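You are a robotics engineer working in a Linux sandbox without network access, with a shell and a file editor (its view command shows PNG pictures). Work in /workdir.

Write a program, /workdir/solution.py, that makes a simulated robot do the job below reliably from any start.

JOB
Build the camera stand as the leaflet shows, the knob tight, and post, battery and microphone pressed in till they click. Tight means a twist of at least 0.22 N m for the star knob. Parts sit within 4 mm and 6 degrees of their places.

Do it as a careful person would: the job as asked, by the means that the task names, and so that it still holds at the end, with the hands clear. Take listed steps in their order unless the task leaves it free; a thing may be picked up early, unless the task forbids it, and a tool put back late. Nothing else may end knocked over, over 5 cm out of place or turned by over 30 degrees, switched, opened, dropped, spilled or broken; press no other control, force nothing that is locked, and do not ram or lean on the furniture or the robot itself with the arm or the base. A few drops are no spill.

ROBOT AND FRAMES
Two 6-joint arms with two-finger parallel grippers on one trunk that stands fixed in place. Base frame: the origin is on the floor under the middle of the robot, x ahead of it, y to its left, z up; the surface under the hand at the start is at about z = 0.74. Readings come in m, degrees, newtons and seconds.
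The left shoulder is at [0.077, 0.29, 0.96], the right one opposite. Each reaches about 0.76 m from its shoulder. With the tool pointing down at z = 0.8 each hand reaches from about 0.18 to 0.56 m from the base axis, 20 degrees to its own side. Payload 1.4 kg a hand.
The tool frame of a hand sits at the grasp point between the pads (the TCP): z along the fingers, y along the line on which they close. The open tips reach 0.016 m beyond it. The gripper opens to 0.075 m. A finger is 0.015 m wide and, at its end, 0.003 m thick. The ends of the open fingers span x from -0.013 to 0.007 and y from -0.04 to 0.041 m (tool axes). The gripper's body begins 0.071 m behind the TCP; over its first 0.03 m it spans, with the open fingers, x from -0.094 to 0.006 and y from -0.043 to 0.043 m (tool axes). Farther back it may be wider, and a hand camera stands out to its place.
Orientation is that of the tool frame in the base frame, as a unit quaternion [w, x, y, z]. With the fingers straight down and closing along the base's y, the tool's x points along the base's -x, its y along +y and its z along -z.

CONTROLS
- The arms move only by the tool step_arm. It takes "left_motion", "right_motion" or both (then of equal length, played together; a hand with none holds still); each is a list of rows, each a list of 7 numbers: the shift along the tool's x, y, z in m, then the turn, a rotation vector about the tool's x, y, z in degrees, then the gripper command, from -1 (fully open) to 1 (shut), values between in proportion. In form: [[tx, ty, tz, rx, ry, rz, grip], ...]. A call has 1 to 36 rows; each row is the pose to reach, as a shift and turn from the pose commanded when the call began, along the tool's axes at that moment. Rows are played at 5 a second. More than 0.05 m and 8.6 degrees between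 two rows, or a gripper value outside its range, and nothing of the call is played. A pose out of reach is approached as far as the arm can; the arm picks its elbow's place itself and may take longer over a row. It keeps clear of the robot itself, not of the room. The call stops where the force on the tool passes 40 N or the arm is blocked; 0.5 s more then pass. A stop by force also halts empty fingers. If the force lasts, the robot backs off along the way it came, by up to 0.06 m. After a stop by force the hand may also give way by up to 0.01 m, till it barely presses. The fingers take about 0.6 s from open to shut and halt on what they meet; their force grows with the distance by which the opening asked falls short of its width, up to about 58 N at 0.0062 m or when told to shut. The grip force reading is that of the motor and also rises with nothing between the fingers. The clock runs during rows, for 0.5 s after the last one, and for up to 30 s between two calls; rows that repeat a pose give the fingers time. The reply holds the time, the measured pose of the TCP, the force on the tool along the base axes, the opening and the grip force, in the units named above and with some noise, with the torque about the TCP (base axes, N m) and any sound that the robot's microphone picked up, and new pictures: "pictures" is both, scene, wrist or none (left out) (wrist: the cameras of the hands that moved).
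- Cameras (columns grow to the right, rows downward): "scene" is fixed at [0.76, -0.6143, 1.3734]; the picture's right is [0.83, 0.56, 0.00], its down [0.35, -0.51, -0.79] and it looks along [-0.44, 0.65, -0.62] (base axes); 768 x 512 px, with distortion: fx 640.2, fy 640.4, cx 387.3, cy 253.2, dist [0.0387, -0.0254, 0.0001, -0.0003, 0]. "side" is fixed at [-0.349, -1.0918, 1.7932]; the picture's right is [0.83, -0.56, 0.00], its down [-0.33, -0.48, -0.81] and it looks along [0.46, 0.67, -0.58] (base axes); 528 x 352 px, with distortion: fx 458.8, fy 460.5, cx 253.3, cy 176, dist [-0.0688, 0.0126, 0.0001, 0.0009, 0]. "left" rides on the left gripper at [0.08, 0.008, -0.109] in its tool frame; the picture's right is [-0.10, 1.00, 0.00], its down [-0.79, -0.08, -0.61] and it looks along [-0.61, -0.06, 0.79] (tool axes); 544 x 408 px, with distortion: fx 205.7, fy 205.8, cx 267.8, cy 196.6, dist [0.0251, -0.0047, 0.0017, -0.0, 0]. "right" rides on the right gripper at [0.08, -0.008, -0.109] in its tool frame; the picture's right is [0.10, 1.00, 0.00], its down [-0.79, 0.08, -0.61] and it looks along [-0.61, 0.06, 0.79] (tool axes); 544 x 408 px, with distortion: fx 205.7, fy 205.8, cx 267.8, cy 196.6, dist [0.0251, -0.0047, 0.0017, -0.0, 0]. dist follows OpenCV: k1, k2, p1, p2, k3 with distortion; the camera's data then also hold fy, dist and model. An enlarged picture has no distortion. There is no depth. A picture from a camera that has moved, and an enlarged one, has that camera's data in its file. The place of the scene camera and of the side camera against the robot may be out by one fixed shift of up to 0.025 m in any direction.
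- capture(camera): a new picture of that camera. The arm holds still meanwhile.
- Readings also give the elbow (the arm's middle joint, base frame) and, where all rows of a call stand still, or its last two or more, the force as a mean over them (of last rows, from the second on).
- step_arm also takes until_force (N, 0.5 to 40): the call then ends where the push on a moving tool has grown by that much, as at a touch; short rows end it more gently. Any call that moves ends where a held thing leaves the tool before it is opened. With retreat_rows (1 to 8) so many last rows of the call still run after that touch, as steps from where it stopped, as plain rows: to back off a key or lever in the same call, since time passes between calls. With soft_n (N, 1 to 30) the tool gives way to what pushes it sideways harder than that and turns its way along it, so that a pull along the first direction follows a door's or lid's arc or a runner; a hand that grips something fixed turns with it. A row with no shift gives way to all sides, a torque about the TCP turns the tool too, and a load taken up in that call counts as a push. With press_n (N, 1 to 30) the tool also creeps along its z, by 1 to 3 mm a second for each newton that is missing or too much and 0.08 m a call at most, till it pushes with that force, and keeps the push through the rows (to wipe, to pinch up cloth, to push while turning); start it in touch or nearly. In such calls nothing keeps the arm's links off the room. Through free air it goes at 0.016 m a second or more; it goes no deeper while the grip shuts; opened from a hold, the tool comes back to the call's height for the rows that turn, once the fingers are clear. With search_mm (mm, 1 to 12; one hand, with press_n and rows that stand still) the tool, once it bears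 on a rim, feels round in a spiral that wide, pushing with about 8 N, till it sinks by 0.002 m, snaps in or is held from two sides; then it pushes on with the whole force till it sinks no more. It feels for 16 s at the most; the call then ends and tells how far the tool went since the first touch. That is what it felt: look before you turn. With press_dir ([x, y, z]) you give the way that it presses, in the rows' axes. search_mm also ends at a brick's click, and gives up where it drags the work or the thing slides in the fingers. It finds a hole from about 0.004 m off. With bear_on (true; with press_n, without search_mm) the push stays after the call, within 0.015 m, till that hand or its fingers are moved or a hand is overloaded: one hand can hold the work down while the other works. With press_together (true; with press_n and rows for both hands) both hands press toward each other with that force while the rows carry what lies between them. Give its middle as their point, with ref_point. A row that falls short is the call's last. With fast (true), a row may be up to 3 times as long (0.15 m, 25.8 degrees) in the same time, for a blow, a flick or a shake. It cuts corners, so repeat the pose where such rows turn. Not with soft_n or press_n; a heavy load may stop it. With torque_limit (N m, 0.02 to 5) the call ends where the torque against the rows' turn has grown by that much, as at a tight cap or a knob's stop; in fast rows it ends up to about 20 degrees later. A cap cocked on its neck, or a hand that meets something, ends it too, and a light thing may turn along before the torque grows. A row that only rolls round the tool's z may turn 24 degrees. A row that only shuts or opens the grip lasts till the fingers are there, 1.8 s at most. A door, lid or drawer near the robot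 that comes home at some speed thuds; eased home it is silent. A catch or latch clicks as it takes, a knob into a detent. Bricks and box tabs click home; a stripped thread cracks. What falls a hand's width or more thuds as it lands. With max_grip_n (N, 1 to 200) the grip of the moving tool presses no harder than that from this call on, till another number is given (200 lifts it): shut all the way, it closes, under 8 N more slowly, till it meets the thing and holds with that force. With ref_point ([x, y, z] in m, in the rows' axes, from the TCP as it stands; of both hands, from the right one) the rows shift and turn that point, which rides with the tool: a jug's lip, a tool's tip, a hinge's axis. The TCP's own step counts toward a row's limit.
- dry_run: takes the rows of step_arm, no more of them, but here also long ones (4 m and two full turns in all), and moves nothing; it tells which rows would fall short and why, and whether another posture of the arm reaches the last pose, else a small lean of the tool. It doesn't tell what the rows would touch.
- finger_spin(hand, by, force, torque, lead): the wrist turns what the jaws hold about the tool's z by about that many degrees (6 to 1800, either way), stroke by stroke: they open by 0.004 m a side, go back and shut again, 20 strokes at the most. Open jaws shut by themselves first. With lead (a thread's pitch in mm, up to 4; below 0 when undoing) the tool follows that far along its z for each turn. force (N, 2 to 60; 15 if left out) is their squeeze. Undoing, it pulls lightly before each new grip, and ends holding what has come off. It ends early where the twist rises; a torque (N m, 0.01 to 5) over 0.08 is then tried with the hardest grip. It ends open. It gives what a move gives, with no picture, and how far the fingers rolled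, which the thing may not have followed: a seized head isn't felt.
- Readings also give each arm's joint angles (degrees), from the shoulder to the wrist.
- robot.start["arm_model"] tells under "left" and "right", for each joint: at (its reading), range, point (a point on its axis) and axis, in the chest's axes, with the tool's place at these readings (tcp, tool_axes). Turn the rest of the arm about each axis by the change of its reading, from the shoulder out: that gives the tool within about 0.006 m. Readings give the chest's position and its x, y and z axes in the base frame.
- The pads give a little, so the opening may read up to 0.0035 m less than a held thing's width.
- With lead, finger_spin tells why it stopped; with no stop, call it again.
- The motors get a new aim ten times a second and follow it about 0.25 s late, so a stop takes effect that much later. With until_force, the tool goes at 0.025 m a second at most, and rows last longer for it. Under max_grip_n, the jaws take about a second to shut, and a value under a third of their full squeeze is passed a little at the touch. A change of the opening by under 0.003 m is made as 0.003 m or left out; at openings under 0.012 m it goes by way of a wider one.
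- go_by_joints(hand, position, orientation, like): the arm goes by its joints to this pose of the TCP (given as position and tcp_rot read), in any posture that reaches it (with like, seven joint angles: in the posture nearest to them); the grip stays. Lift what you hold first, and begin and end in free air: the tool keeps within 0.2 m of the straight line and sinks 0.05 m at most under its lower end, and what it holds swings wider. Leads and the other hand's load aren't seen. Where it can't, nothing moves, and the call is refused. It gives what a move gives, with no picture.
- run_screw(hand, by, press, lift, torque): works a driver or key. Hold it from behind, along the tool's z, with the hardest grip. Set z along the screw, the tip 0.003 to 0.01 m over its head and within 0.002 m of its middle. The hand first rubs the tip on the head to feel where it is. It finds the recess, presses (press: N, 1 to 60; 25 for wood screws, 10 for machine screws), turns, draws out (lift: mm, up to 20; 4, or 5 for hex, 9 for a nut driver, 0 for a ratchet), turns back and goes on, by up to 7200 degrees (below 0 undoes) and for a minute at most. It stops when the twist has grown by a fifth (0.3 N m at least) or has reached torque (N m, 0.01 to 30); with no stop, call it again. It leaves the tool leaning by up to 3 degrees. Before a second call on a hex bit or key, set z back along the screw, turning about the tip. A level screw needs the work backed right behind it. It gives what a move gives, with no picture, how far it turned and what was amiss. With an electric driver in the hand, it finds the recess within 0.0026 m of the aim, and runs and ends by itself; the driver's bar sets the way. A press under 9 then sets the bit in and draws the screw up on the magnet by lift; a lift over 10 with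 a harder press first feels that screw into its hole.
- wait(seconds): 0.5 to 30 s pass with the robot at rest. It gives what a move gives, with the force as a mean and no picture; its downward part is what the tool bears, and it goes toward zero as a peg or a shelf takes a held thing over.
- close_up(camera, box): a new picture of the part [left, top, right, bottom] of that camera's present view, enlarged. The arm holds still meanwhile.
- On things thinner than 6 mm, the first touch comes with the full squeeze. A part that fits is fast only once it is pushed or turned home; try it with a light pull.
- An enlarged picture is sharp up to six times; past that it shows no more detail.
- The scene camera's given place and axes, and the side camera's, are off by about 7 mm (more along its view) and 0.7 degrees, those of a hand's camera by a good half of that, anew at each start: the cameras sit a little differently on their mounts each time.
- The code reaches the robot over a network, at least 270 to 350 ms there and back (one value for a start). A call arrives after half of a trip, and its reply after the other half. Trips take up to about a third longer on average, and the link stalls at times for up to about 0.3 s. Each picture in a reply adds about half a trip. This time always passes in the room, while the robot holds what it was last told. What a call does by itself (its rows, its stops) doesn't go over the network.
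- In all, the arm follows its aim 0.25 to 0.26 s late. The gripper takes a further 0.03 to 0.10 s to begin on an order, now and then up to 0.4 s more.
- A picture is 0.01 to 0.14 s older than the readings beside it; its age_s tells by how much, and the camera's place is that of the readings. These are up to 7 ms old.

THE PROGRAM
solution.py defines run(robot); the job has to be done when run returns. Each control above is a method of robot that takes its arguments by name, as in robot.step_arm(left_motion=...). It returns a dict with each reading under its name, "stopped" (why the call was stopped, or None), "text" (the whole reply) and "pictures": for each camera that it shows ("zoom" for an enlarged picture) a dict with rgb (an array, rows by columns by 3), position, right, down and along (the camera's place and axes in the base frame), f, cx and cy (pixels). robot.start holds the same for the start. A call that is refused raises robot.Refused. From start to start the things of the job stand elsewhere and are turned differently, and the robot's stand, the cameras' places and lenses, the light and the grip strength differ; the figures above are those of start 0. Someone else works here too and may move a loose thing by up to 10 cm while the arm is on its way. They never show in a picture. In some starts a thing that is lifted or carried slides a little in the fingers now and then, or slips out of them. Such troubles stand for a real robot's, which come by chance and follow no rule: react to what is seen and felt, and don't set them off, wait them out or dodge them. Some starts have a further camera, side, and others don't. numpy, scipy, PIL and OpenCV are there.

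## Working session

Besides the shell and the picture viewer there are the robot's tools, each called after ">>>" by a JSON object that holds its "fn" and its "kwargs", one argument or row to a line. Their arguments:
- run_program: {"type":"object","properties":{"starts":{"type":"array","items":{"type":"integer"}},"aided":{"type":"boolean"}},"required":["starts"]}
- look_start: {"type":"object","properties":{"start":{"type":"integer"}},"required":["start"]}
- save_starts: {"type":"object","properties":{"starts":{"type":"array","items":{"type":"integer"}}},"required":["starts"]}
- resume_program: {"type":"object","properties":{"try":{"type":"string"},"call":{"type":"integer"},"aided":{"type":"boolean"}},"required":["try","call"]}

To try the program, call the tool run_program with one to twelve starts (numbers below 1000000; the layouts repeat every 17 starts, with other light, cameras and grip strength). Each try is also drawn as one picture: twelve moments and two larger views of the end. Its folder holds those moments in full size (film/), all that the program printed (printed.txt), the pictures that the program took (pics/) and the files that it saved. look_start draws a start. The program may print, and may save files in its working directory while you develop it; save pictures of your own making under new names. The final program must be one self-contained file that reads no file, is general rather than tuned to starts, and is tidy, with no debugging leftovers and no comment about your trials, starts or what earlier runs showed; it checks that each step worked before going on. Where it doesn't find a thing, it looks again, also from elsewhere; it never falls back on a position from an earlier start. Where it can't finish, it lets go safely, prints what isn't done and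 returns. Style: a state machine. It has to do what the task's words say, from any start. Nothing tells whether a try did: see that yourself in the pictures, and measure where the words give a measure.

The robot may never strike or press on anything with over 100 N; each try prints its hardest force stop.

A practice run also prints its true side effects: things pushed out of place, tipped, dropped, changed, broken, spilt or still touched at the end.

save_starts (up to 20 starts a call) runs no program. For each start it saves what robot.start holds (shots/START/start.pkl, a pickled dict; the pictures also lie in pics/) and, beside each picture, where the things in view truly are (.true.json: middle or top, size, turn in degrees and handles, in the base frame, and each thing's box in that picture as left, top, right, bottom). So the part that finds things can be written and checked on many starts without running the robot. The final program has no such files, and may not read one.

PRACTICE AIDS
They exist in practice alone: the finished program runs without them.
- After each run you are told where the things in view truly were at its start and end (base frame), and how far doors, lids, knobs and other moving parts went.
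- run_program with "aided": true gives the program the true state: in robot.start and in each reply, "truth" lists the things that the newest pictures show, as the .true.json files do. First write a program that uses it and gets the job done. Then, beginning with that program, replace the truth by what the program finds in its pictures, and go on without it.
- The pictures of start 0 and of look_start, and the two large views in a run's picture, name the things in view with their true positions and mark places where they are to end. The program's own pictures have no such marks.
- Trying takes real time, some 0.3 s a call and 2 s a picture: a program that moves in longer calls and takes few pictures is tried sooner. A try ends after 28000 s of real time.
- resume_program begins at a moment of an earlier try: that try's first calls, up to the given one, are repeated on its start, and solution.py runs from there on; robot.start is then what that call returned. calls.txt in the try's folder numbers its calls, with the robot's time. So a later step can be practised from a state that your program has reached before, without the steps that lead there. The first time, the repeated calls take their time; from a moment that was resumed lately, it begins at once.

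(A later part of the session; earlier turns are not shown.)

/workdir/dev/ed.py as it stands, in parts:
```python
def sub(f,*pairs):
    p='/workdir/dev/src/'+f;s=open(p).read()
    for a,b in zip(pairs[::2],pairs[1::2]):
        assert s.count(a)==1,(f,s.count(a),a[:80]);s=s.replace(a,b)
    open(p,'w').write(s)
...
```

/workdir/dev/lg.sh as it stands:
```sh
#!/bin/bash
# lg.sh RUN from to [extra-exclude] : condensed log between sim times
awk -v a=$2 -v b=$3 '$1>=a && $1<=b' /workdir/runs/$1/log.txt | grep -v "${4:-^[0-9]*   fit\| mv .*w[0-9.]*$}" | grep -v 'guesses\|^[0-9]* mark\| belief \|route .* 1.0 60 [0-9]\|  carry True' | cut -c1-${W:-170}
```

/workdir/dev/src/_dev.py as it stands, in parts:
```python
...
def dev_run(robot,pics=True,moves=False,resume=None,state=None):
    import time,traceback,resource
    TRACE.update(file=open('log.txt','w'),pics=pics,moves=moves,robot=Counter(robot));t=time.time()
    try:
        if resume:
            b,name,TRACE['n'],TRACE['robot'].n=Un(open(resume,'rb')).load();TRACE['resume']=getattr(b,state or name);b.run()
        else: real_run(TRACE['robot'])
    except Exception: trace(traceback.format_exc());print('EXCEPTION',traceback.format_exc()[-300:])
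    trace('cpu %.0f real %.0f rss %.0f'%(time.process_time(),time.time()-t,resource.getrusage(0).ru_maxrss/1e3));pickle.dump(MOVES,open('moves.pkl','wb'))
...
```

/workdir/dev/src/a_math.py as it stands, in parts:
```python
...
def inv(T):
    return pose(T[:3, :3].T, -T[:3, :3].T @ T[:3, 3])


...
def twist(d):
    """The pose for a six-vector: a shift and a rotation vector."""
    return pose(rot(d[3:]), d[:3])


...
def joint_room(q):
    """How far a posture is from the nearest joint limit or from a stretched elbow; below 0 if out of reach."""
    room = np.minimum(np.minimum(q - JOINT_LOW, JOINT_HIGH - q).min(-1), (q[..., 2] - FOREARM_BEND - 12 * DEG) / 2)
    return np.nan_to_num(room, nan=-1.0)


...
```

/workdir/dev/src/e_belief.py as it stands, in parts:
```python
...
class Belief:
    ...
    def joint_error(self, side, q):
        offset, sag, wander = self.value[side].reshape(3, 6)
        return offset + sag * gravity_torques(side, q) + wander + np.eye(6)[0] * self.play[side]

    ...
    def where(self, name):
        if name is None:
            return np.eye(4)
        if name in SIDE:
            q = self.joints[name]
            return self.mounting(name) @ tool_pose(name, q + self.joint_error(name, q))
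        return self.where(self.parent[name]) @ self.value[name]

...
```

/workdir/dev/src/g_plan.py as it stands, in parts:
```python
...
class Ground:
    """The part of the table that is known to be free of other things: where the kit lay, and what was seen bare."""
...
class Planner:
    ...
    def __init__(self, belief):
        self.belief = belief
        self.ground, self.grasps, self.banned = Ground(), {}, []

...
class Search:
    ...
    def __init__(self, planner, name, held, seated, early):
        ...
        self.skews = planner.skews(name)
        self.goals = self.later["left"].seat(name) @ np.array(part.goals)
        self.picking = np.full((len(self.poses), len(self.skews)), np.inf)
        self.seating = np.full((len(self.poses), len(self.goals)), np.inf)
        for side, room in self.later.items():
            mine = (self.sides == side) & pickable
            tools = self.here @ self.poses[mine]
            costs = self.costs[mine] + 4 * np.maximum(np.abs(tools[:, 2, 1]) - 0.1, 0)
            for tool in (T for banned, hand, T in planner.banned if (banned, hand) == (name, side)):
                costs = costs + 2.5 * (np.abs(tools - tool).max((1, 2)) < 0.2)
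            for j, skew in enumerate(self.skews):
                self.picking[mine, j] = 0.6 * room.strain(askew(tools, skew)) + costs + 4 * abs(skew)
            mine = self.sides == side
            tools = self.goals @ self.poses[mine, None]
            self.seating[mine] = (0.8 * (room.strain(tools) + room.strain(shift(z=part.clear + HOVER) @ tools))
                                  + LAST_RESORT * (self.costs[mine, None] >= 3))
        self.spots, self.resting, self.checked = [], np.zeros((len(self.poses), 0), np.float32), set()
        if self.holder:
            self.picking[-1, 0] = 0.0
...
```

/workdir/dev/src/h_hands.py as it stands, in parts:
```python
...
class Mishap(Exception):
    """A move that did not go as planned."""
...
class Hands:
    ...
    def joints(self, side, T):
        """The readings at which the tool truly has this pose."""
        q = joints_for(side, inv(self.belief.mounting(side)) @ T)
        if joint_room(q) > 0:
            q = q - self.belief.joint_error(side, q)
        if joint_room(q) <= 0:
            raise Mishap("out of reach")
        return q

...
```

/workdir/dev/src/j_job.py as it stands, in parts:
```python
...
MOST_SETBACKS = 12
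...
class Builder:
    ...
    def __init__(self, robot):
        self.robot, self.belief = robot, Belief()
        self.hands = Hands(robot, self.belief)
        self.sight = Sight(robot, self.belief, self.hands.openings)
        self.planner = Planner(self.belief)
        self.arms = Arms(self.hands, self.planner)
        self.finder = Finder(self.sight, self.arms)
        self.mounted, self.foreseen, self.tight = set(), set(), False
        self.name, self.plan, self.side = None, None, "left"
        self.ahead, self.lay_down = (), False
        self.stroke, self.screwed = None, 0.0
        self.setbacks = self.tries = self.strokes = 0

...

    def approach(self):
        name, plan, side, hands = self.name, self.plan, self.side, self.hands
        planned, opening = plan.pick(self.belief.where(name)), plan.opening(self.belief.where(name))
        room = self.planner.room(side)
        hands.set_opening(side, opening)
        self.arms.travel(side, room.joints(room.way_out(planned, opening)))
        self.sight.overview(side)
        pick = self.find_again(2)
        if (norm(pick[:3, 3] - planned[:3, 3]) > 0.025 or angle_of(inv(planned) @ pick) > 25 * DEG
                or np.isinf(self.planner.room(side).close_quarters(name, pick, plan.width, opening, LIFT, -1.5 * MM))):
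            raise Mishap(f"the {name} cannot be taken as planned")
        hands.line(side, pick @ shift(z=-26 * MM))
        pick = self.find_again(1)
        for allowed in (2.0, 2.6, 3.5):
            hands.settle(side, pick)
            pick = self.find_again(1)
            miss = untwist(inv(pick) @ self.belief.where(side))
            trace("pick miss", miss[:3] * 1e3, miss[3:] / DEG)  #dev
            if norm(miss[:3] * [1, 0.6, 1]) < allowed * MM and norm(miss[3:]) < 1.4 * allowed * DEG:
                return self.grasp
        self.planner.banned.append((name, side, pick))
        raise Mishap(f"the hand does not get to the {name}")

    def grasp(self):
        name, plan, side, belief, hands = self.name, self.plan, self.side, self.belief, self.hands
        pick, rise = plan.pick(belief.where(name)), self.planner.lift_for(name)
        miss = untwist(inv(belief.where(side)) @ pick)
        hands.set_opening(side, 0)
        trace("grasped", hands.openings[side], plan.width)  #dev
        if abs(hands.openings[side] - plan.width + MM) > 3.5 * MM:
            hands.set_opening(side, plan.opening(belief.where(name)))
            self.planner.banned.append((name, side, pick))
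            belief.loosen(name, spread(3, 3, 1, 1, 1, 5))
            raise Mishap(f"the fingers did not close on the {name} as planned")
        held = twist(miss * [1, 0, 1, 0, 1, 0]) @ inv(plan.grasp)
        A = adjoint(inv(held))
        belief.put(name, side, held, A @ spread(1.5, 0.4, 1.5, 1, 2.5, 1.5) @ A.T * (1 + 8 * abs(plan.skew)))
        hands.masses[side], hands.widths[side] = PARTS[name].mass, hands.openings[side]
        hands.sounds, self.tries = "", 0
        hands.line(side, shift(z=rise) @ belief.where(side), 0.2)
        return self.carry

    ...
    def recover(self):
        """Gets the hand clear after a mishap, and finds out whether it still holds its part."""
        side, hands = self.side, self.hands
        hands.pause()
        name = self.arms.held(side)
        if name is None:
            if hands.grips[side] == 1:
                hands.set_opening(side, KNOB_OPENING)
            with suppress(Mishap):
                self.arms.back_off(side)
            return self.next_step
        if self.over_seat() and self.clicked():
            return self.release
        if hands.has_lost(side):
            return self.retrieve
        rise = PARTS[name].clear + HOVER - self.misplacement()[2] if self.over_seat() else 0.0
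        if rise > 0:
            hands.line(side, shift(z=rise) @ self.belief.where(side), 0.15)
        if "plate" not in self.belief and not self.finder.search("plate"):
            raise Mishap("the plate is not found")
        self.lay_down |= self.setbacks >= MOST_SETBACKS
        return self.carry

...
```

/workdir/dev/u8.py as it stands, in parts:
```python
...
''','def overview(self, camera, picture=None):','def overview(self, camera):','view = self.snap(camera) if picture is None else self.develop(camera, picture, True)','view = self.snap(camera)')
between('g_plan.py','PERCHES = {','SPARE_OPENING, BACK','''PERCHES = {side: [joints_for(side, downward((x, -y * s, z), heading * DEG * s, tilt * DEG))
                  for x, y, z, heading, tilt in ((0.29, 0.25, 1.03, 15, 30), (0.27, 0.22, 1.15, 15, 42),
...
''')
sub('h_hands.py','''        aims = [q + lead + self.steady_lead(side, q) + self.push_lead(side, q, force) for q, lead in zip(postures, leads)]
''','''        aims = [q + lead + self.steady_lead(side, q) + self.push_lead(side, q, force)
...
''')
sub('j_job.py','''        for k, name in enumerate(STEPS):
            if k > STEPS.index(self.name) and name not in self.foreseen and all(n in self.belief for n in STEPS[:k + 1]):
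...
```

```bash
cd /workdir/dev; cat > /tmp/e.py <<'E'
from ed import *
sub('h_hands.py','''        if joint_room(q) > 0:
            q = q - self.belief.joint_error(side, q)
''','''        q = q - self.belief.joint_error(side, q)
''')
sub('g_plan.py','''            for tool in (T for banned, hand, T in planner.banned if (banned, hand) == (name, side)):
                costs = costs + 2.5 * (np.abs(tools - tool).max((1, 2)) < 0.2)
''','''            for tool in (T for taken, hand, T in planner.failed if (taken, hand) == (name, side)):
                costs = costs + 3 * (np.abs(tools - tool) < [0.2, 0.2, 0.2, 0.02]).all((1, 2))
''','self.ground, self.grasps, self.banned = Ground(), {}, []','self.ground, self.grasps, self.failed = Ground(), {}, []')
sub('j_job.py','''    def approach(self):
        name, plan, side, hands = self.name, self.plan, self.side, self.hands
''','''    def approach(self):
        """Brings the open fingers round the part. The grasp counts as failed till it holds."""
        name, plan, side, hands = self.name, self.plan, self.side, self.hands
        self.planner.failed.append((name, side, self.belief.where(name) @ plan.grasp))
''','''        self.planner.banned.append((name, side, pick))
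        raise Mishap(f"the hand does not''','''        raise Mishap(f"the hand does not''','''            self.planner.banned.append((name, side, pick))
''','','''        held = twist(miss * [1, 0, 1, 0, 1, 0]) @ inv(plan.grasp)
''','''        self.planner.failed.pop()
        held = twist(miss * [1, 0, 1, 0, 1, 0]) @ inv(plan.grasp)
''','''        hands.sounds, self.tries = "", 0
''','''        hands.sounds, self.tries, self.hitches = "", 0, 0
''','self.setbacks = self.tries = self.strokes = 0','self.setbacks = self.hitches = self.tries = self.strokes = 0','''        self.lay_down |= self.setbacks >= MOST_SETBACKS
''','''        self.hitches += 1
        self.lay_down |= self.hitches == 5 or self.setbacks >= MOST_SETBACKS
''')
E
PYTHONPATH=. python3 /tmp/e.py; cat >> base.py <<'E'
_load2=load
def load(run,call):
    b=_load2(run,call);fix_old(b);return b
E
cat >> src/_dev.py <<'E'
def fix_old(b):
    if not hasattr(b.planner,'failed'): b.planner.failed=[]
    if not hasattr(b,'hitches'): b.hitches=0
E
sed -i "s/Un(open(resume,'rb')).load();TRACE\['resume'\]/Un(open(resume,'rb')).load();fix_old(b);TRACE['resume']/" src/_dev.py; grep -c fix_old src/_dev.py; python3 lint.py; cd ..; echo 73; W=150 dev/lg.sh 026_start73 835 915 | head -40; echo 65;  W=150 dev/lg.sh 026_start65 840 910 'xxx' | grep -v ' mv .*w[0-9.]*$' | head -40
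```

```text
2
attrs never read set()
undefined set()
73
836   shifted battery battery
836   shifted camera plate
836   shifted camera plate
836 misplaced [-4.95 -6.21 17.  ] [0.31 0.78 2.35] sigma [0.26 0.11 0.28] [True, True] [True, True]
843   shifted battery battery
843 misplaced [-2.26  3.48 -7.21] [-0.55  0.03  0.01] sigma [0.2  0.37 0.29] [True, True] [True, True]
843 == insert battery call 374
849 sunk [1.41 2.03 6.27] [ 1.   0.8 -0.1]
857 wiggled [ 5.51 -4.74 -4.3 ] [-4.1 -4.2 -2.4]
857 == press battery call 376
862 push 19 [ 6.48 -9.25 -9.63] [-3.43 -1.69  0.13] 
867 push 23 [  5.56 -10.01  -9.97] [-3.91 -1.19  0.09] 
873 push 27 [  6.24  -9.48 -10.26] [-4.07 -1.08 -0.01] 
879 push 31 [ 5.96 -9.34 -9.85] [-4.13 -0.97  0.1 ] 
879 !! MISHAP the battery did not click
879 == recover battery call 380
883 == carry battery call 382
883   shifted battery battery
883 plan battery 0 False ('right', 1.38, 0.042, [1.0, 5.0, 28.0], 'skew', 0, 'tilt', 34, None)
888 == align battery call 388
888 misplaced [ 0.58  3.19 18.62] [1.01 0.19 0.47] sigma [0.11 0.11 0.13] [True, True] [True, True]
894 misplaced [-0.32 -1.6  10.3 ] [ 0.05 -0.29  0.3 ] sigma [0.09 0.08 0.09] [True, True] [True, True]
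894 == insert battery call 393
899 sunk [-2.23  0.21  8.41] [2.6 3.2 1.2]
908 wiggled [-0.31 -0.84  3.02] [-1.4 -0.9  0.9]
908 misplaced [ 0.02 -0.02  3.71] [-0.55  0.06  0.1 ] sigma [0.09 0.1  0.1 ] [True, True] [True, True]
908 == press battery call 397
914     mv r 18 [469.6   3.6 985.8] lead [-0.12  0.44  0.3   0.44  0.12 -0.52] F [-0.1  0.1  1.7] w40.7 heard: snap
914 push 19 [-1.05 -1.62  2.64] [-1.11  0.46  0.03] heard: snap
914 == release battery call 398
65
859   fit 145 right plate OK  s0.90 n141 seen0.22 sur0.4 tint1.00 c0.00 [-0.1  0.6 -0.2] [ 0.1  0.  -0. ] 
859   fit 145 right block OK  s0.60 n292 seen1.00 sur0.4 tint0.97 c0.00 [ 0.1  0.  -0.4] [ 0.   0.1 -0. ] 
859 == align camera call 374
859   fit 146 right camera BAD s0.25 n328 seen0.93 sur0.9 tint0.95 c0.00 [ 0.  -0.1 -0. ] [-0. -0.  0.] 
859   fit 146 right arm OK  s0.70 n209 seen0.34 sur2.3 tint0.91 c0.00 [-0.7  0.  -0.5] [-0.  -0.1  0. ] 
859   fit 147 scene camera BAD s0.33 n292 seen0.72 sur1.6 tint0.88 c0.00 [ 0.4  0.3 -0.7] [0.1 0.  0.1] 
859   fit 147 scene arm OK  s0.64 n253 seen0.44 sur1.2 tint0.94 c0.00 [-0.3  0.3 -0.2] [-0.  -0.1  0. ] 
859   fit 148 left camera BAD s0.34 n333 seen0.76 sur0.8 tint0.90 c0.00 [ 0.4 -0.2 -0.5] [-0.1  0.   0.2] 
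859   fit 148 left arm OK  s0.66 n408 seen0.71 sur1.2 tint1.00 c0.00 [ 0.2 -1.1  1.1] [ 0.   0.1 -0. ] 
859   fit 149 side camera BAD s0.42 n348 seen0.77 sur1.1 tint0.99 c0.00 [-1.2 -9.3  6.8] [-0.1 -0.   0.4] 
859   fit 149 side arm OK  s0.72 n438 seen0.73 sur0.8 tint0.98 c0.00 [-0.4 -4.5  3.5] [0.2 0.3 0.1] 
859   fit 150 right camera BAD s0.24 n327 seen0.93 sur1.1 tint0.84 c0.00 [-0.  -0.2 -0. ] [-0.1 -0.   0.1] 
859   fit 151 scene camera BAD s0.30 n287 seen0.71 sur1.4 tint0.88 c0.00 [ 0.1  0.4 -0.8] [0.1 0.  0.1] 
859   fit 152 left camera BAD s0.30 n340 seen0.77 sur2.3 tint0.87 c0.00 [ 0.2  0.5 -1.6] [-0.2  0.1  0. ] 
859   fit 153 side camera BAD s0.40 n341 seen0.76 sur0.6 tint0.99 c0.00 [ 0.1 -2.3  1.4] [ 0.  -0.1  0.1] 
859 !! MISHAP the camera is not seen in the hand
859 == recover camera call 382
870 == carry camera call 384
870   fit 154 right camera BAD s0.24 n327 seen0.93 sur1.1 tint0.90 c0.00 [ 0.  -0.2 -0. ] [-0.1 -0.   0.1] 
870   fit 155 scene camera BAD s0.36 n293 seen0.72 sur1.9 tint0.88 c0.00 [ 0.5  0.3 -0.8] [ 0.  -0.   0.1] 
870   fit 156 left camera BAD s0.32 n339 seen0.77 sur1.9 tint0.87 c0.00 [ 0.1  0.3 -1.4] [-0.2  0.2  0.1] 
870   fit 157 side camera BAD s0.41 n343 seen0.76 sur0.6 tint0.99 c0.00 [-0.3 -3.3  2.2] [-0.  -0.1  0.1] 
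870   fit 158 right camera BAD s0.23 n327 seen0.93 sur1.0 tint0.95 c0.00 [ 0.  -0.2 -0. ] [-0.1 -0.   0. ] 
870   fit 159 scene camera BAD s0.35 n293 seen0.72 sur1.9 tint0.88 c0.00 [ 0.5  0.4 -0.8] [ 0.1 -0.   0.1] 
870   fit 160 left camera BAD s0.33 n339 seen0.77 sur1.8 tint0.86 c0.00 [ 0.2  0.2 -1.4] [-0.2  0.1  0.1] 
870   fit 161 side camera BAD s0.41 n343 seen0.76 sur0.5 tint0.99 c0.00 [-0.3 -3.3  2.2] [-0.  -0.1  0.1] 
870 plan camera 0 True ('right', 3.61, 0.046, [-2.0, -0.0, 62.0], 'skew', 0, 'tilt', 13, [0.46, -0.26])
885   fit 162 right plate OK  s0.76 n346 seen0.48 sur0.7 tint1.00 c0.00 [ 0.2  0.6 -0.2] [ 0.1  0.  -0.1] 
885 == set_down camera call 394
885   fit 163 right camera BAD s0.27 n327 seen0.93 sur0.8 tint0.80 c0.00 [-0.1 -0.2  0.1] [-0.1  0.   0.1] 
885   fit 164 scene camera BAD s0.32 n165 seen0.36 sur1.9 tint0.45 c0.00 [ 0.3 -1.   0.6] [-0.2  0.3  0.3] 
885   fit 165 side camera OK  s0.46 n241 seen0.52 sur1.2 tint0.40 c0.00 [ -2.  -11.2   6.7] [-0.  -0.1  0.3] 
898   fit 166 right camera OK  s0.72 n387 seen1.00 sur1.2 tint0.81 c0.00 [ 0.1 -1.1  1.1] [ 0.3 -0.1  4.6] 
898   fit 167 scene camera OK  s0.60 n419 seen0.92 sur0.8 tint0.67 c0.00 [ 1.1 -0.2  0.5] [ 0.  -0.2  0. ] 
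898 == next_step camera call 403
898   fit 168 scene plate OK  s0.74 n442 seen0.60 sur0.6 tint0.82 c0.00 [-0.1  0.2 -0. ] [-0. -0.  0.] 
898 == look_ahead camera call 404
898 == choose camera call 404
898 plan camera 0 False ('right', 0.54, 0.056, [0.0, 3.0, 62.0], 'skew', 0, 'tilt', 15, None)
898 == approach camera call 404
```

```bash
cd /workdir; echo 84; W=230 dev/lg.sh 026_start84 795 860 'xxx' | grep -v ' mv .*w[0-9.]*$' | head -34; echo 83; grep 'out of reach' runs/026_start83/log.txt | head -2
```

```text
84
795 home [0.   0.2  2.74] [-0.1 -0.9  0.9]
795 == release camera call 363
798   fit 144 right camera OK  s0.75 n309 seen0.88 sur0.9 tint0.78 c0.00 [ 0.3 -0.8 -0.2] [-0.5  0.6  0.5] 
798   fit 144 right arm OK  s0.82 n131 seen0.21 sur1.1 tint0.89 c0.00 [ 0.2  0.6 -0.8] [ 0. -0.  0.] 
798   fit 145 scene camera OK  s0.65 n124 seen0.27 sur0.7 tint0.80 c0.00 [ 0.2 -0.   0.1] [-0.  -0.2 -0. ] 
798   fit 145 scene arm OK  s0.81 n130 seen0.21 sur0.7 tint0.95 c0.00 [-0.1 -0.1  0. ] [-0.  0.  0.] 
798 == check_seat camera call 367
798 seated camera [ 1.4  -0.16  3.21] [-0.15  0.06  0.32]
798 == next_step camera call 367
798   fit 146 scene plate OK  s0.75 n530 seen0.64 sur0.2 tint0.96 c0.00 [ 0.  -0.   0.1] [0. 0. 0.] 
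798   fit 146 scene block OK  s0.63 n285 seen0.94 sur0.2 tint1.00 c0.00 [-0.   0.  -0.1] [ 0.  0. -0.] 
798 == look_ahead battery call 368
798 == choose battery call 368
798 plan battery 0 False ('right', 1.68, 0.032, [-5.0, 0.0, 29.0], 'skew', 0, 'tilt', 23, None)
798 == approach battery call 368
806     mv r 14 [362.8 -62.5 994.5] lead [ -9.67 -12.11  60.7  -38.37  -6.08 -30.22] F [-1.2  0.  -0.6] w46.7 stopped in row 4 (right hand): the held thing left the tool; the commanded pose is now the measured one
809 !! MISHAP stopped in row 4 (right hand): the held thing left the tool; the commanded pose is now the measured one
809 == recover battery call 372
812 == next_step battery call 374
812   fit 147 scene plate OK  s0.76 n530 seen0.64 sur0.2 tint0.90 c0.00 [ 0.  -0.   0.1] [-0.  0.  0.] 
812   fit 147 scene block OK  s0.65 n302 seen1.00 sur0.2 tint1.00 c0.00 [-0.   0.  -0.1] [ 0.  0. -0.] 
812 == look_ahead battery call 375
812 == choose battery call 375
812 plan battery 0 False ('right', 1.68, 0.032, [-5.0, 0.0, 29.0], 'skew', 0, 'tilt', 23, None)
812 == approach battery call 375
819   fit 148 right plate OK  s0.63 n659 seen0.91 sur1.4 tint0.74 c0.00 [-1.8 -0.3 -2.6] [-0.2  0.5  0.1] 
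819   fit 148 right block OK  s0.74 n194 seen0.63 sur0.6 tint0.99 c0.00 [-0.3  0.3 -0.1] [-0.   0.   0.1] 
819   fit 149 right battery OK  s0.87 n138 seen1.00 sur3.1 tint0.91 c0.00 [-0.1  1.4  1. ] [0.1 0.4 0. ] 
819   fit 150 scene battery OK  s0.51 n88 seen0.50 sur1.8 tint1.00 c0.00 [ 0.1 -0.6  0. ] [ 0.  -0.1 -0.1] 
824   fit 151 right battery OK  s0.85 n138 seen1.00 sur1.5 tint0.89 c0.00 [-0. -1. -0.] [-0.   0.2 -0.1] 
828   fit 152 right battery OK  s0.86 n138 seen1.00 sur1.4 tint0.89 c0.00 [-0.4 -0.8  0.3] [ 0.   0.2 -0.1] 
828 pick miss [-0.98 -1.93 -1.33] [ 0.34 -0.07  0.13]
833   fit 153 right battery OK  s0.85 n138 seen1.00 sur1.6 tint0.89 c0.00 [-0.1 -0.4  0.3] [ 0.1  0.1 -0.1] 
833 pick miss [-1.18 -0.59 -0.34] [-0.02  0.03  0.01]
83
597     mv l 2 [491.7  61.4 946.7] lead [ 0.13  1.6   0.96  0.9   0.93 -0.49] F [ 2.3 -0.9  1.1] w51.9 left hand out of reach, approached as far as the arm can: row 1 (row 1: the arm can't take that pose from this posture; short by 0.0 m and 3.0 degrees)
634     mv l 2 [491.4  62.6 945.9] lead [ 0.1   2.02  0.26  1.29  0.61 -0.8 ] F [ 2.4 -0.9  0.7] w52.2 left hand out of reach, approached as far as the arm can: row 1 (row 1: the arm can't take that pose from this posture; short by 0.0 m and 3.0 degrees)
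```

```bash
cd /workdir/dev; ls; ls src; wc -l src/*; ls /workdir/runs | tail -5
```

```text
__pycache__
b1.py
b2.py
base.py
build.py
c1.py
cal.pkl
carries.pkl
dims.py
ed.py
f1.py
f2.py
f3.py
f4.py
f5.py
fr.pkl
g1.py
harness.py
ins.py
k1.py
k2.py
k3.py
k4.py
k5.py
k6.py
kin.py
lg.sh
lint.py
m1.py
mics.txt
o1.txt
o2.txt
o_c.txt
o_k.txt
ov
p1.py
p2.py
par.sh
pk.py
probs.pkl
r1.py
r2.py
s1.py
s2.py
s3.py
s4.py
show.py
src
src_bak1
src_bak2
src_bak3
src_bak4
src_bak5
t1.py
t2.py
t3.py
t4.py
t5.py
t6.py
t7.py
u1.py
u2.py
u3.py
u4.py
u5.py
u6.py
u7.py
u8.py
v1.py
w1.py
w2.py
w3.py
w4.py
w5.py
x1.py
x2.py
x3.py
x4.py
x5.py
x6.py
_dev.py
a_math.py
b_shape.py
c_parts.py
d_view.py
e_belief.py
f_sight.py
g_plan.py
h_hands.py
i_arms.py
j_job.py
    69 src/_dev.py
   181 src/a_math.py
   142 src/b_shape.py
   277 src/c_parts.py
   356 src/d_view.py
   166 src/e_belief.py
   300 src/f_sight.py
   608 src/g_plan.py
   204 src/h_hands.py
   164 src/i_arms.py
   530 src/j_job.py
  2997 total
026_start77
026_start80
026_start81
026_start83
026_start84
```

```bash
cd /workdir/dev; cat src/j_job.py
```

```text
# ----------------------------------------------------------------- the job

MOST_SETBACKS = 12
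KNOB_TORQUE, KNOB_PITCH, THREAD = 0.58, 1.25 * MM, 2200 * DEG


class Builder:
    """The state machine: each state does one thing, checks that it worked, and returns the next state."""

    def __init__(self, robot):
        self.robot, self.belief = robot, Belief()
        self.hands = Hands(robot, self.belief)
        self.sight = Sight(robot, self.belief, self.hands.openings)
        self.planner = Planner(self.belief)
        self.arms = Arms(self.hands, self.planner)
        self.finder = Finder(self.sight, self.arms)
        self.mounted, self.foreseen, self.tight = set(), set(), False
        self.name, self.plan, self.side = None, None, "left"
        self.ahead, self.lay_down = (), False
        self.stroke, self.screwed = None, 0.0
        self.setbacks = self.hitches = self.tries = self.strokes = 0

    def run(self):
        state = self.survey
        state = TRACE.get("resume") or state  #dev
        while state:
            trace_state(self, state)  #dev
            try:
                state = state()
            except (Mishap, self.robot.Refused) as trouble:
                trace("!! MISHAP", trouble)  #dev
                self.setbacks += 1
                state = self.recover if self.setbacks < MOST_SETBACKS + 3 else self.give_up

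    # ---- what the states share

    def cameras(self):
        return self.side, "scene", other(self.side), "side"

    def seat(self, height=0.0):
        """The pose of the part in hand at this height over its seat."""
        part = PARTS[self.name]
        return self.belief.where(part.host) @ part.seat @ shift(z=height) @ self.plan.likeness

    def tool_for(self, T):
        """The tool's pose that puts the part in hand at T."""
        return T @ inv(self.belief.value[self.name])

    def misplacement(self):
        """How far the part in hand is from its seat: a twist in the seat's axes."""
        likeness = inv(self.plan.likeness)
        return untwist(inv(self.seat() @ likeness) @ self.belief.where(self.name) @ likeness)

    def foot(self):
        """The point of the part that goes into its seat first."""
        return (self.belief.where(self.name) @ inv(self.plan.likeness))[:3, 3]

    def over_seat(self):
        return (self.plan.spot is None and PARTS[self.name].host in self.belief
                and norm(self.misplacement()[:2]) < 15 * MM)

    def clicked(self):
        return PARTS[self.name].clicks and self.hands.heard("snap", "click")

    def inspect(self, wide=False):
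        """Looks at the part in hand and at what it goes on, from two sides at least, and gives its misplacement."""
        name, part = self.name, PARTS[self.name]
        hosts = [part.host] + [STEPS[STEPS.index(name) - 1]] * (name in ("spacer", "arm", "knob"))
        mouth = (self.seat(part.tight) @ inv(self.plan.likeness))[:3, 3]
        points = self.sight.corners(name)
        points = np.vstack([mouth, points if wide else points[np.linalg.norm(points - mouth, axis=1) < 0.045]])
        held, below = [], []
        for camera in self.cameras():
            if camera in self.sight.frames and min(held.count(True), below.count(True)) < 2:
                seen = self.sight.look(camera, [name] + hosts, points, 0.035 if wide else 0.02)
                held.append(seen[name])
                below.append(any(seen.get(host) for host in hosts) or seen[part.host])
        if True not in below and False in below:
            self.find_stand()
        if wide and True not in held and self.sight.confirm(name, self.cameras(), widen=2.5) is False:
            self.lay_down = True
            raise Mishap(f"the {name} is not seen in the hand")
        miss = self.misplacement()
        trace("misplaced", miss[:3] * 1e3, miss[3:] / DEG, "sigma", np.sqrt(np.diag(self.belief.doubt(part.host, name)[1]))[:3] * 1e3, held, below)  #dev
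        return miss

    def find_stand(self):
        if not self.sight.confirm("plate", self.cameras(), 2, widen=3.0):
            self.belief.forget("plate")
            raise Mishap("the plate is not where it was")

    def let_go(self, parent):
        name, side, hands = self.name, self.side, self.hands
        hands.masses[side] = hands.widths[side] = 0.0
        hands.relax(side)
        self.belief.attach(name, parent)
        self.belief.loosen(name, spread(1, 1, 1.2, 1.5, 1.5, 1.5))
        hands.set_opening(side, opening_for(self.plan.width, self.belief.where(side)))
        with suppress(Mishap):
            self.arms.back_off(side)

    # ---- choosing what to do

    def survey(self):
        self.finder.survey(self.robot.start["pictures"])
        for name in PARTS:
            if name not in self.belief:
                self.finder.search(name)
        trace_truth(self.belief)  #dev
        return self.next_step

    def next_step(self):
        to_do = [name for name in STEPS if name not in self.mounted]
        self.ahead, self.lay_down = (), False
        if self.setbacks >= MOST_SETBACKS:
            return self.give_up
        if "plate" not in self.belief:
            self.name = "plate"
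            return self.search
        if "knob" in self.mounted and not self.tight:
            return self.tighten
        if not to_do:
            return self.finish
        self.name = to_do[0]
        self.finder.review()
        return self.look_ahead if self.name in self.belief else self.search

    def search(self):
        if self.finder.search(self.name):
            return self.next_step
        if self.name in STEPS and self.find_on_seat((0.0,)):
            return self.check_seat
        self.setbacks += 3
        raise Mishap(f"the {self.name} is not found")

    def look_ahead(self):
        """Fetches a later part now if the stand will be in its way by then."""
        for k in range(STEPS.index(self.name) + 1, len(STEPS)):
            name = STEPS[k]
            if name not in self.foreseen and all(n in self.belief for n in STEPS[:k + 1]):
                self.foreseen.add(name)
                if self.planner.plan(name, seated=STEPS[:k]) is None:
                    self.name, self.ahead, self.lay_down = name, STEPS[:k], True
                    break
        return self.choose

    def choose(self):
        name = self.name
        self.plan = self.planner.plan(name, None, self.ahead, self.lay_down)
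        if self.plan is None and self.ahead:
            return self.next_step
        if self.plan is None:
            self.belief.forget(name)
            self.setbacks += 1
            raise Mishap(f"no way to take the {name}")
        self.side = self.plan.side
        stations = self.planner.stations(name, self.plan, self.planner.room(self.side))
        self.arms.make_way(self.side, stations, [T[:3, 3] for T in stations[1::2]])
        return self.approach

    # ---- taking a part

    def find_again(self, enough):
        """Makes sure that the part still lies where it did, and gives the tool's pose to take it."""
        name, belief = self.name, self.belief
        if not self.sight.confirm(name, self.cameras(), enough, border=0.03):
            belief.forget(name)
            raise Mishap(f"the {name} is not where it was")
        return self.plan.pick(belief.where(name))

    def approach(self):
        """Brings the open fingers round the part. The grasp counts as failed till it holds."""
        name, plan, side, hands = self.name, self.plan, self.side, self.hands
        self.planner.failed.append((name, side, self.belief.where(name) @ plan.grasp))
        planned, opening = plan.pick(self.belief.where(name)), plan.opening(self.belief.where(name))
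        room = self.planner.room(side)
        hands.set_opening(side, opening)
        self.arms.travel(side, room.joints(room.way_out(planned, opening)))
        self.sight.overview(side)
        pick = self.find_again(2)
        if (norm(pick[:3, 3] - planned[:3, 3]) > 0.025 or angle_of(inv(planned) @ pick) > 25 * DEG
                or np.isinf(self.planner.room(side).close_quarters(name, pick, plan.width, opening, LIFT, -1.5 * MM))):
            raise Mishap(f"the {name} cannot be taken as planned")
        hands.line(side, pick @ shift(z=-26 * MM))
        pick = self.find_again(1)
        for allowed in (2.0, 2.6, 3.5):
            hands.settle(side, pick)
            pick = self.find_again(1)
            miss = untwist(inv(pick) @ self.belief.where(side))
            trace("pick miss", miss[:3] * 1e3, miss[3:] / DEG)  #dev
            if norm(miss[:3] * [1, 0.6, 1]) < allowed * MM and norm(miss[3:]) < 1.4 * allowed * DEG:
                return self.grasp
        raise Mishap(f"the hand does not get to the {name}")

    def grasp(self):
        name, plan, side, belief, hands = self.name, self.plan, self.side, self.belief, self.hands
        pick, rise = plan.pick(belief.where(name)), self.planner.lift_for(name)
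        miss = untwist(inv(belief.where(side)) @ pick)
        hands.set_opening(side, 0)
        trace("grasped", hands.openings[side], plan.width)  #dev
        if abs(hands.openings[side] - plan.width + MM) > 3.5 * MM:
            hands.set_opening(side, plan.opening(belief.where(name)))
            belief.loosen(name, spread(3, 3, 1, 1, 1, 5))
            raise Mishap(f"the fingers did not close on the {name} as planned")
        self.planner.failed.pop()
        held = twist(miss * [1, 0, 1, 0, 1, 0]) @ inv(plan.grasp)
        A = adjoint(inv(held))
        belief.put(name, side, held, A @ spread(1.5, 0.4, 1.5, 1, 2.5, 1.5) @ A.T * (1 + 8 * abs(plan.skew)))
        hands.masses[side], hands.widths[side] = PARTS[name].mass, hands.openings[side]
        hands.sounds, self.tries, self.hitches = "", 0, 0
        hands.line(side, shift(z=rise) @ belief.where(side), 0.2)
        return self.carry

    def carry(self):
        name, side = self.name, self.side
        if not self.sight.confirm(name, self.cameras(), 2):
            self.sight.confirm(name, self.cameras(), 2, widen=2.5)
        plan = self.planner.plan(name, self.plan, self.ahead, self.lay_down)
        if plan is None:
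            self.lay_down = not self.lay_down
            raise Mishap(f"no way on with the {name}")
        self.plan = plan
        stations = self.planner.stations(name, plan, self.planner.room(side))
        self.arms.make_way(side, stations, [stations[-1][:3, 3]])
        self.arms.travel(side, self.hands.joints(side, stations[2]))
        self.sight.overview(side)
        return self.align if plan.spot is None else self.set_down

    def set_down(self):
        name, spot, belief = self.name, self.plan.spot, self.belief
        self.sight.confirm(name, self.cameras(), 2)
        with suppress(Stop):
            self.hands.line(self.side, self.tool_for(shift(z=-1.5 * MM) @ spot), 0.08, rock=True)
        self.let_go(None)
        T = PARTS[name].laid(spot, belief.where(name))
        belief.put(name, None, T, about(T, apply(T, PARTS[name].shape.centre), spread(3, 3, 0.5, 0.5, 0.5, 4)))
        if self.tries or not self.sight.confirm(name, self.cameras(), 2):
            belief.forget(name)
            self.finder.search(name, True)
        self.setbacks += not self.ahead
        return self.next_step

    # ---- mounting it

    def align(self):
        """Brings the part right over its seat."""
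        self.inspect(True)
        slid = untwist(self.belief.value[self.name] @ self.plan.grasp)
        if norm(slid[:3]) > 4 * MM or norm(slid[3:]) > 5 * DEG:
            raise Mishap(f"the {self.name} has slid in the fingers")
        for _ in range(3):
            self.hands.settle(self.side, self.tool_for(self.seat(PARTS[self.name].clear + 4 * MM)))
            miss = self.inspect()
            if norm(miss[:2]) < 2.5 * MM and norm(miss[3:]) < 2 * DEG:
                break
        return self.insert

    def entered(self, miss):
        depth = PARTS[self.name].tight - miss[2]
        return depth > (1.2 if norm(miss[:2]) < 1.2 * MM else 2.4) * MM

    def insert(self):
        """Lowers the part onto the mouth of its fit and feels its way in; failing that, lifts it for another try."""
        side, part, hands = self.side, PARTS[self.name], self.hands
        mouth, aside = self.seat(part.tight - MM), np.zeros(3)
        hands.line(side, self.tool_for(mouth), 0.05, rock=True)
        trace("sunk", self.misplacement()[:3] * 1e3, hands.forces[side])  #dev
        for least, most in ((0.3, 1.5), (1, 3.5), (2.5, 6)):
            hands.feel(side, self.tool_for(shift(*aside) @ mouth), self.foot(), least * MM, most * MM)
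            trace("wiggled", self.misplacement()[:3] * 1e3, hands.forces[side])  #dev
            if self.entered(self.misplacement()):
                break
            aside += 0.6 * ((mouth @ inv(self.plan.likeness))[:3, 3] - self.foot()) * [1, 1, 0]
        if self.misplacement()[2] > part.tight - 5 * MM and not self.entered(self.inspect()):
            return self.withdraw
        return self.lower if part.tight > 14 * MM else self.press if part.clicks else self.release

    def lower(self):
        """Slides the part down a long fit."""
        side, part, hands = self.side, PARTS[self.name], self.hands
        hands.line(side, self.tool_for(self.seat(-2 * MM)), 0.1, rock=True)
        trace("home", self.misplacement()[:3] * 1e3, hands.forces[side])  #dev
        if self.misplacement()[2] > (6 if part.clicks else 3) * MM:
            hands.feel(side, self.tool_for(self.seat(self.misplacement()[2] - 3 * MM)), self.foot(), MM, 4 * MM)
            hands.line(side, self.tool_for(self.seat(-2 * MM)), 0.1, rock=True)
            trace("home", self.misplacement()[:3] * 1e3, hands.forces[side])  #dev
            self.belief.loosen(self.name, 0.3 * self.sight.slack(self.name)[1])
            if self.inspect()[2] > 9 * MM:
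                return self.withdraw
        return self.press if part.clicks else self.release

    def withdraw(self):
        rise = PARTS[self.name].clear + HOVER - self.misplacement()[2]
        self.hands.line(self.side, shift(z=rise) @ self.belief.where(self.side), 0.15)
        self.tries += 1
        if self.tries % 3 == 0:
            self.lay_down = self.tries % 6 == 0
            raise Mishap(f"the {self.name} does not go in")
        return self.align

    def press(self):
        """Presses harder and harder till the part clicks."""
        for force in (19, 23, 27, 31):
            if not self.clicked():
                with suppress(Stop):
                    self.hands.press(self.side, self.foot(), force)
                trace("push", force, self.misplacement()[:3] * 1e3, self.misplacement()[3:] / DEG, self.hands.sounds)  #dev
        if not self.clicked():
            raise Mishap(f"the {self.name} did not click")
        return self.release

    def release(self):
        self.belief.relabel(self.name, inv(self.plan.likeness))
        self.let_go(PARTS[self.name].host)
        for camera in (self.side, "scene"):
            self.sight.look(camera, [self.name, PARTS[self.name].host])
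        return self.check_seat

    def check_seat(self):
        """A part that is not down in its seat, or has not clicked, stays on the list and is taken up again."""
        name, part, belief = self.name, PARTS[self.name], self.belief
        miss = untwist(inv(part.seat) @ belief.value[name])
        trace("seated", name, miss[:3] * 1e3, miss[3:] / DEG)  #dev
        trace_truth(belief)  #dev
        down = (norm(miss[:2]) < 4 * MM and miss[2] < (10.5 if name == "knob" else 5) * MM
                and norm(miss[3:5 if name == "knob" else 6]) < 6 * DEG)
        if not (self.clicked() if part.clicks else down):
            self.setbacks += 1
            return self.next_step
        belief.observe(part.host, name, part.seat, part.play)
        self.mounted.add(name)
        self.hands.sounds, self.setbacks = "", 0
        return self.next_step

    # ---- tightening the knob

    def tighten(self):
        """Brings a hand to the knob, for strokes as long as it can make."""
        self.name = "knob"
        side, stroke = self.planner.stroke()
        if side is None:
            raise Mishap("no hand can turn the knob")
        self.side, self.stroke, self.strokes = side, stroke, 0
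        trace("stroke", self.side, len(self.stroke), np.degrees(np.arccos(-self.stroke[0][2, 2])))  #dev
        self.arms.make_way(side, [self.round_knob(angle) for angle in np.linspace(0, self.sweep(), 5)],
                           [self.belief.where("knob")[:3, 3]])
        self.hands.set_opening(side, KNOB_OPENING)
        room = self.planner.room(side)
        self.arms.travel(side, room.joints(room.way_out(self.round_knob(0), KNOB_OPENING)))
        self.sight.overview(side)
        self.find_knob()
        self.hands.line(side, self.round_knob(0))
        return self.turn

    def sweep(self):
        return (len(self.stroke) - 1) * 10 * DEG

    def round_knob(self, angle):
        """The tool's pose at this angle of a stroke."""
        return pose(rz(-angle), self.belief.where("knob")[:3, 3]) @ self.stroke[0]

    def sweep_to(self, start, end, pace, **options):
        angles = np.linspace(start, end, int(abs(end - start) / (10 * DEG)) + 2)[1:]
        self.hands.move(self.side, [self.hands.joints(self.side, self.round_knob(a)) for a in angles], pace, **options)

    def find_knob(self):
        if not self.sight.confirm("knob", self.cameras(), 2):
            self.find_stand()

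    def grip_knob(self):
        hands, side = self.hands, self.side
        if self.strokes % 4 == 0:
            self.find_knob()
        miss = untwist(inv(self.round_knob(0)) @ self.belief.where(side))
        trace("knob", self.strokes, untwist(inv(PARTS["knob"].seat) @ self.belief.value["knob"])[:3] * 1e3, "plate", self.belief.where("plate")[:2, 3] * 1e3, round(yaw_of(self.belief.where("plate")) / DEG, 1), "off", miss[:3] * 1e3)  #dev
        if norm(miss[:3]) > 2.5 * MM:
            hands.settle(side, self.round_knob(0))
        hands.set_opening(side, 0)
        self.strokes += 1
        self.belief.loosen("knob", spread(0.05, 0.05, 0.3, 0.1, 0.1, 6))
        if abs(hands.openings[side] - 38 * MM) > 3 * MM:
            hands.set_opening(side, KNOB_OPENING)
            if self.sight.confirm("knob", self.cameras(), widen=2.5) is False:
                self.find_stand()
                self.belief.forget("knob")
                self.mounted.remove("knob")
                self.screwed = 0.0
            raise Mishap("the fingers did not close on the knob")

    def note_turn(self, angle):
        """The knob has turned with the hand since that stood at this angle of its stroke; gives the new angle."""
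        belief = self.belief
        turned = -rotvec(belief.where(self.side) @ inv(self.round_knob(angle)))[2]
        belief.value["knob"] = belief.value["knob"] @ pose(rz(-turned), -KNOB_PITCH * turned / (2 * np.pi) * Z)
        self.screwed += turned
        return angle + turned

    def turn(self):
        """One stroke. Near the end of the thread, or once the knob resists, it goes in steps and reads the twist."""
        hands, side = self.hands, self.side
        self.grip_knob()
        angle, twist_felt, stopped = 0.0, 0.0, False
        while angle < self.sweep() - 4 * DEG and twist_felt < KNOB_TORQUE:
            wary = stopped or twist_felt > 0.25
            step = 7 * DEG if wary else max(THREAD - self.screwed, 18 * DEG)
            try:
                self.sweep_to(angle, min(angle + step, self.sweep()), 0.5 if wary else 0.9, force=-4 * Z,
                              **({"torque_limit": 0.5} if step > 30 * DEG else {}))
                stopped, twist_felt = False, hands.torques[side][2]
            except Stop as stop:
                if "torque" not in str(stop):
                    raise
                stopped = True
            finally:
                angle = self.note_turn(angle)
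            trace("turned", round(angle / DEG), round(self.screwed / DEG), hands.torques[side], hands.forces[side])  #dev
        if twist_felt > 0.25:
            hands.relax(side)
        hands.set_opening(side, KNOB_OPENING)
        if twist_felt >= KNOB_TORQUE:
            return self.check_knob
        if self.screwed > 1.6 * THREAD:
            self.screwed = THREAD
            raise Mishap("the knob does not come tight")
        self.sweep_to(angle, 0, 1.0)
        return self.turn

    def check_knob(self):
        """The knob has to be down on the arm; lamp and arm stand straight under it."""
        belief = self.belief
        self.arms.back_off(self.side)
        for name in ("lamp", "spacer", "arm"):
            belief.put(name, "post", PARTS[name].seat, spread(0.3, 0.3, 0.3, 0.5, 0.5, 1))
        for camera in (self.side, "scene"):
            self.sight.look(camera, ["arm", "knob", "lamp"], border=0.03)
        height = belief.between("arm", "knob")[0][2, 3] - 20 * MM
        trace("knob height", height * 1e3)  #dev
        if height > 3.5 * MM:
            raise Mishap("the knob resists but is not down")
        self.tight, self.setbacks = True, 0
        return self.next_step

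    # ---- setbacks and the end

    def recover(self):
        """Gets the hand clear after a mishap, and finds out whether it still holds its part."""
        side, hands = self.side, self.hands
        hands.pause()
        name = self.arms.held(side)
        if name is None:
            if hands.grips[side] == 1:
                hands.set_opening(side, KNOB_OPENING)
            with suppress(Mishap):
                self.arms.back_off(side)
            return self.next_step
        if self.over_seat() and self.clicked():
            return self.release
        if hands.has_lost(side):
            return self.retrieve
        rise = PARTS[name].clear + HOVER - self.misplacement()[2] if self.over_seat() else 0.0
        if rise > 0:
            hands.line(side, shift(z=rise) @ self.belief.where(side), 0.15)
        if "plate" not in self.belief and not self.finder.search("plate"):
            raise Mishap("the plate is not found")
        self.hitches += 1
        self.lay_down |= self.hitches == 5 or self.setbacks >= MOST_SETBACKS
        return self.carry

    def retrieve(self):
        """Seeks a part that has slipped out of the hand: on its seat, if it was over that, and round about."""
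        name, side = self.name, self.side
        heights = (0.0, min(self.misplacement()[2], PARTS[name].tight)) if self.over_seat() else ()
        self.belief.forget(name)
        self.hands.set_opening(side, self.plan.width + 5 * MM)
        with suppress(Mishap):
            self.arms.back_off(side)
        if self.find_on_seat(heights):
            return self.check_seat
        self.finder.search(name, True)
        return self.next_step

    def find_on_seat(self, heights):
        name, part, belief = self.name, PARTS[self.name], self.belief
        last = belief.where(name) if name in belief.value else None
        for height in heights if part.host in belief else ():
            belief.put(name, part.host, part.seat @ shift(z=height), spread(1.5, 1.5, 7, 3, 3, 6))
            if self.sight.confirm(name, self.cameras(), 2, border=0.03, widen=0):
                return True
            belief.put(name, None, belief.where(name) if last is None else last, ON_TABLE)
            belief.forget(name)
        return False

    def lower_and_let_go(self):
        room, T = self.planner.room(self.side), self.belief.where(self.side)
        load = apply(self.belief.value[self.name], PARTS[self.name].skin)
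        while joint_room(room.joints(T)) > 2 * DEG and min(room.gaps(room.joints(T), self.plan.width, load)) > 0:
            T = shift(z=-2 * MM) @ T
        with suppress(Mishap):
            self.hands.line(self.side, T, 0.15)
        self.let_go(None)

    def give_up(self):
        with suppress(Mishap, self.robot.Refused):
            if self.arms.held(self.side):
                self.lower_and_let_go()
        self.arms.park()
        left = [f"the {name} is not mounted" for name in STEPS if name not in self.mounted]
        print("Not done:", ", ".join(left + ["the knob is not tight"] * (not self.tight)))

    def finish(self):
        """Takes the hands clear, and looks once more at the parts that nothing holds down."""
        self.arms.park()
        for name in ("camera", "battery", "microphone"):
            if self.sight.confirm(name, ("scene", "side", *SIDE), widen=2.5) is False:
                trace("not on its seat", name)  #dev
                self.belief.forget(name)
                if self.finder.search(name, True):
                    self.mounted.remove(name)
                    return self.next_step
                self.arms.park()
                print(f"Not sure: the {name} was mounted, but is not seen in its place")
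                break
        trace("DONE")  #dev
        return None


def run(robot):
    Builder(robot).run()
```

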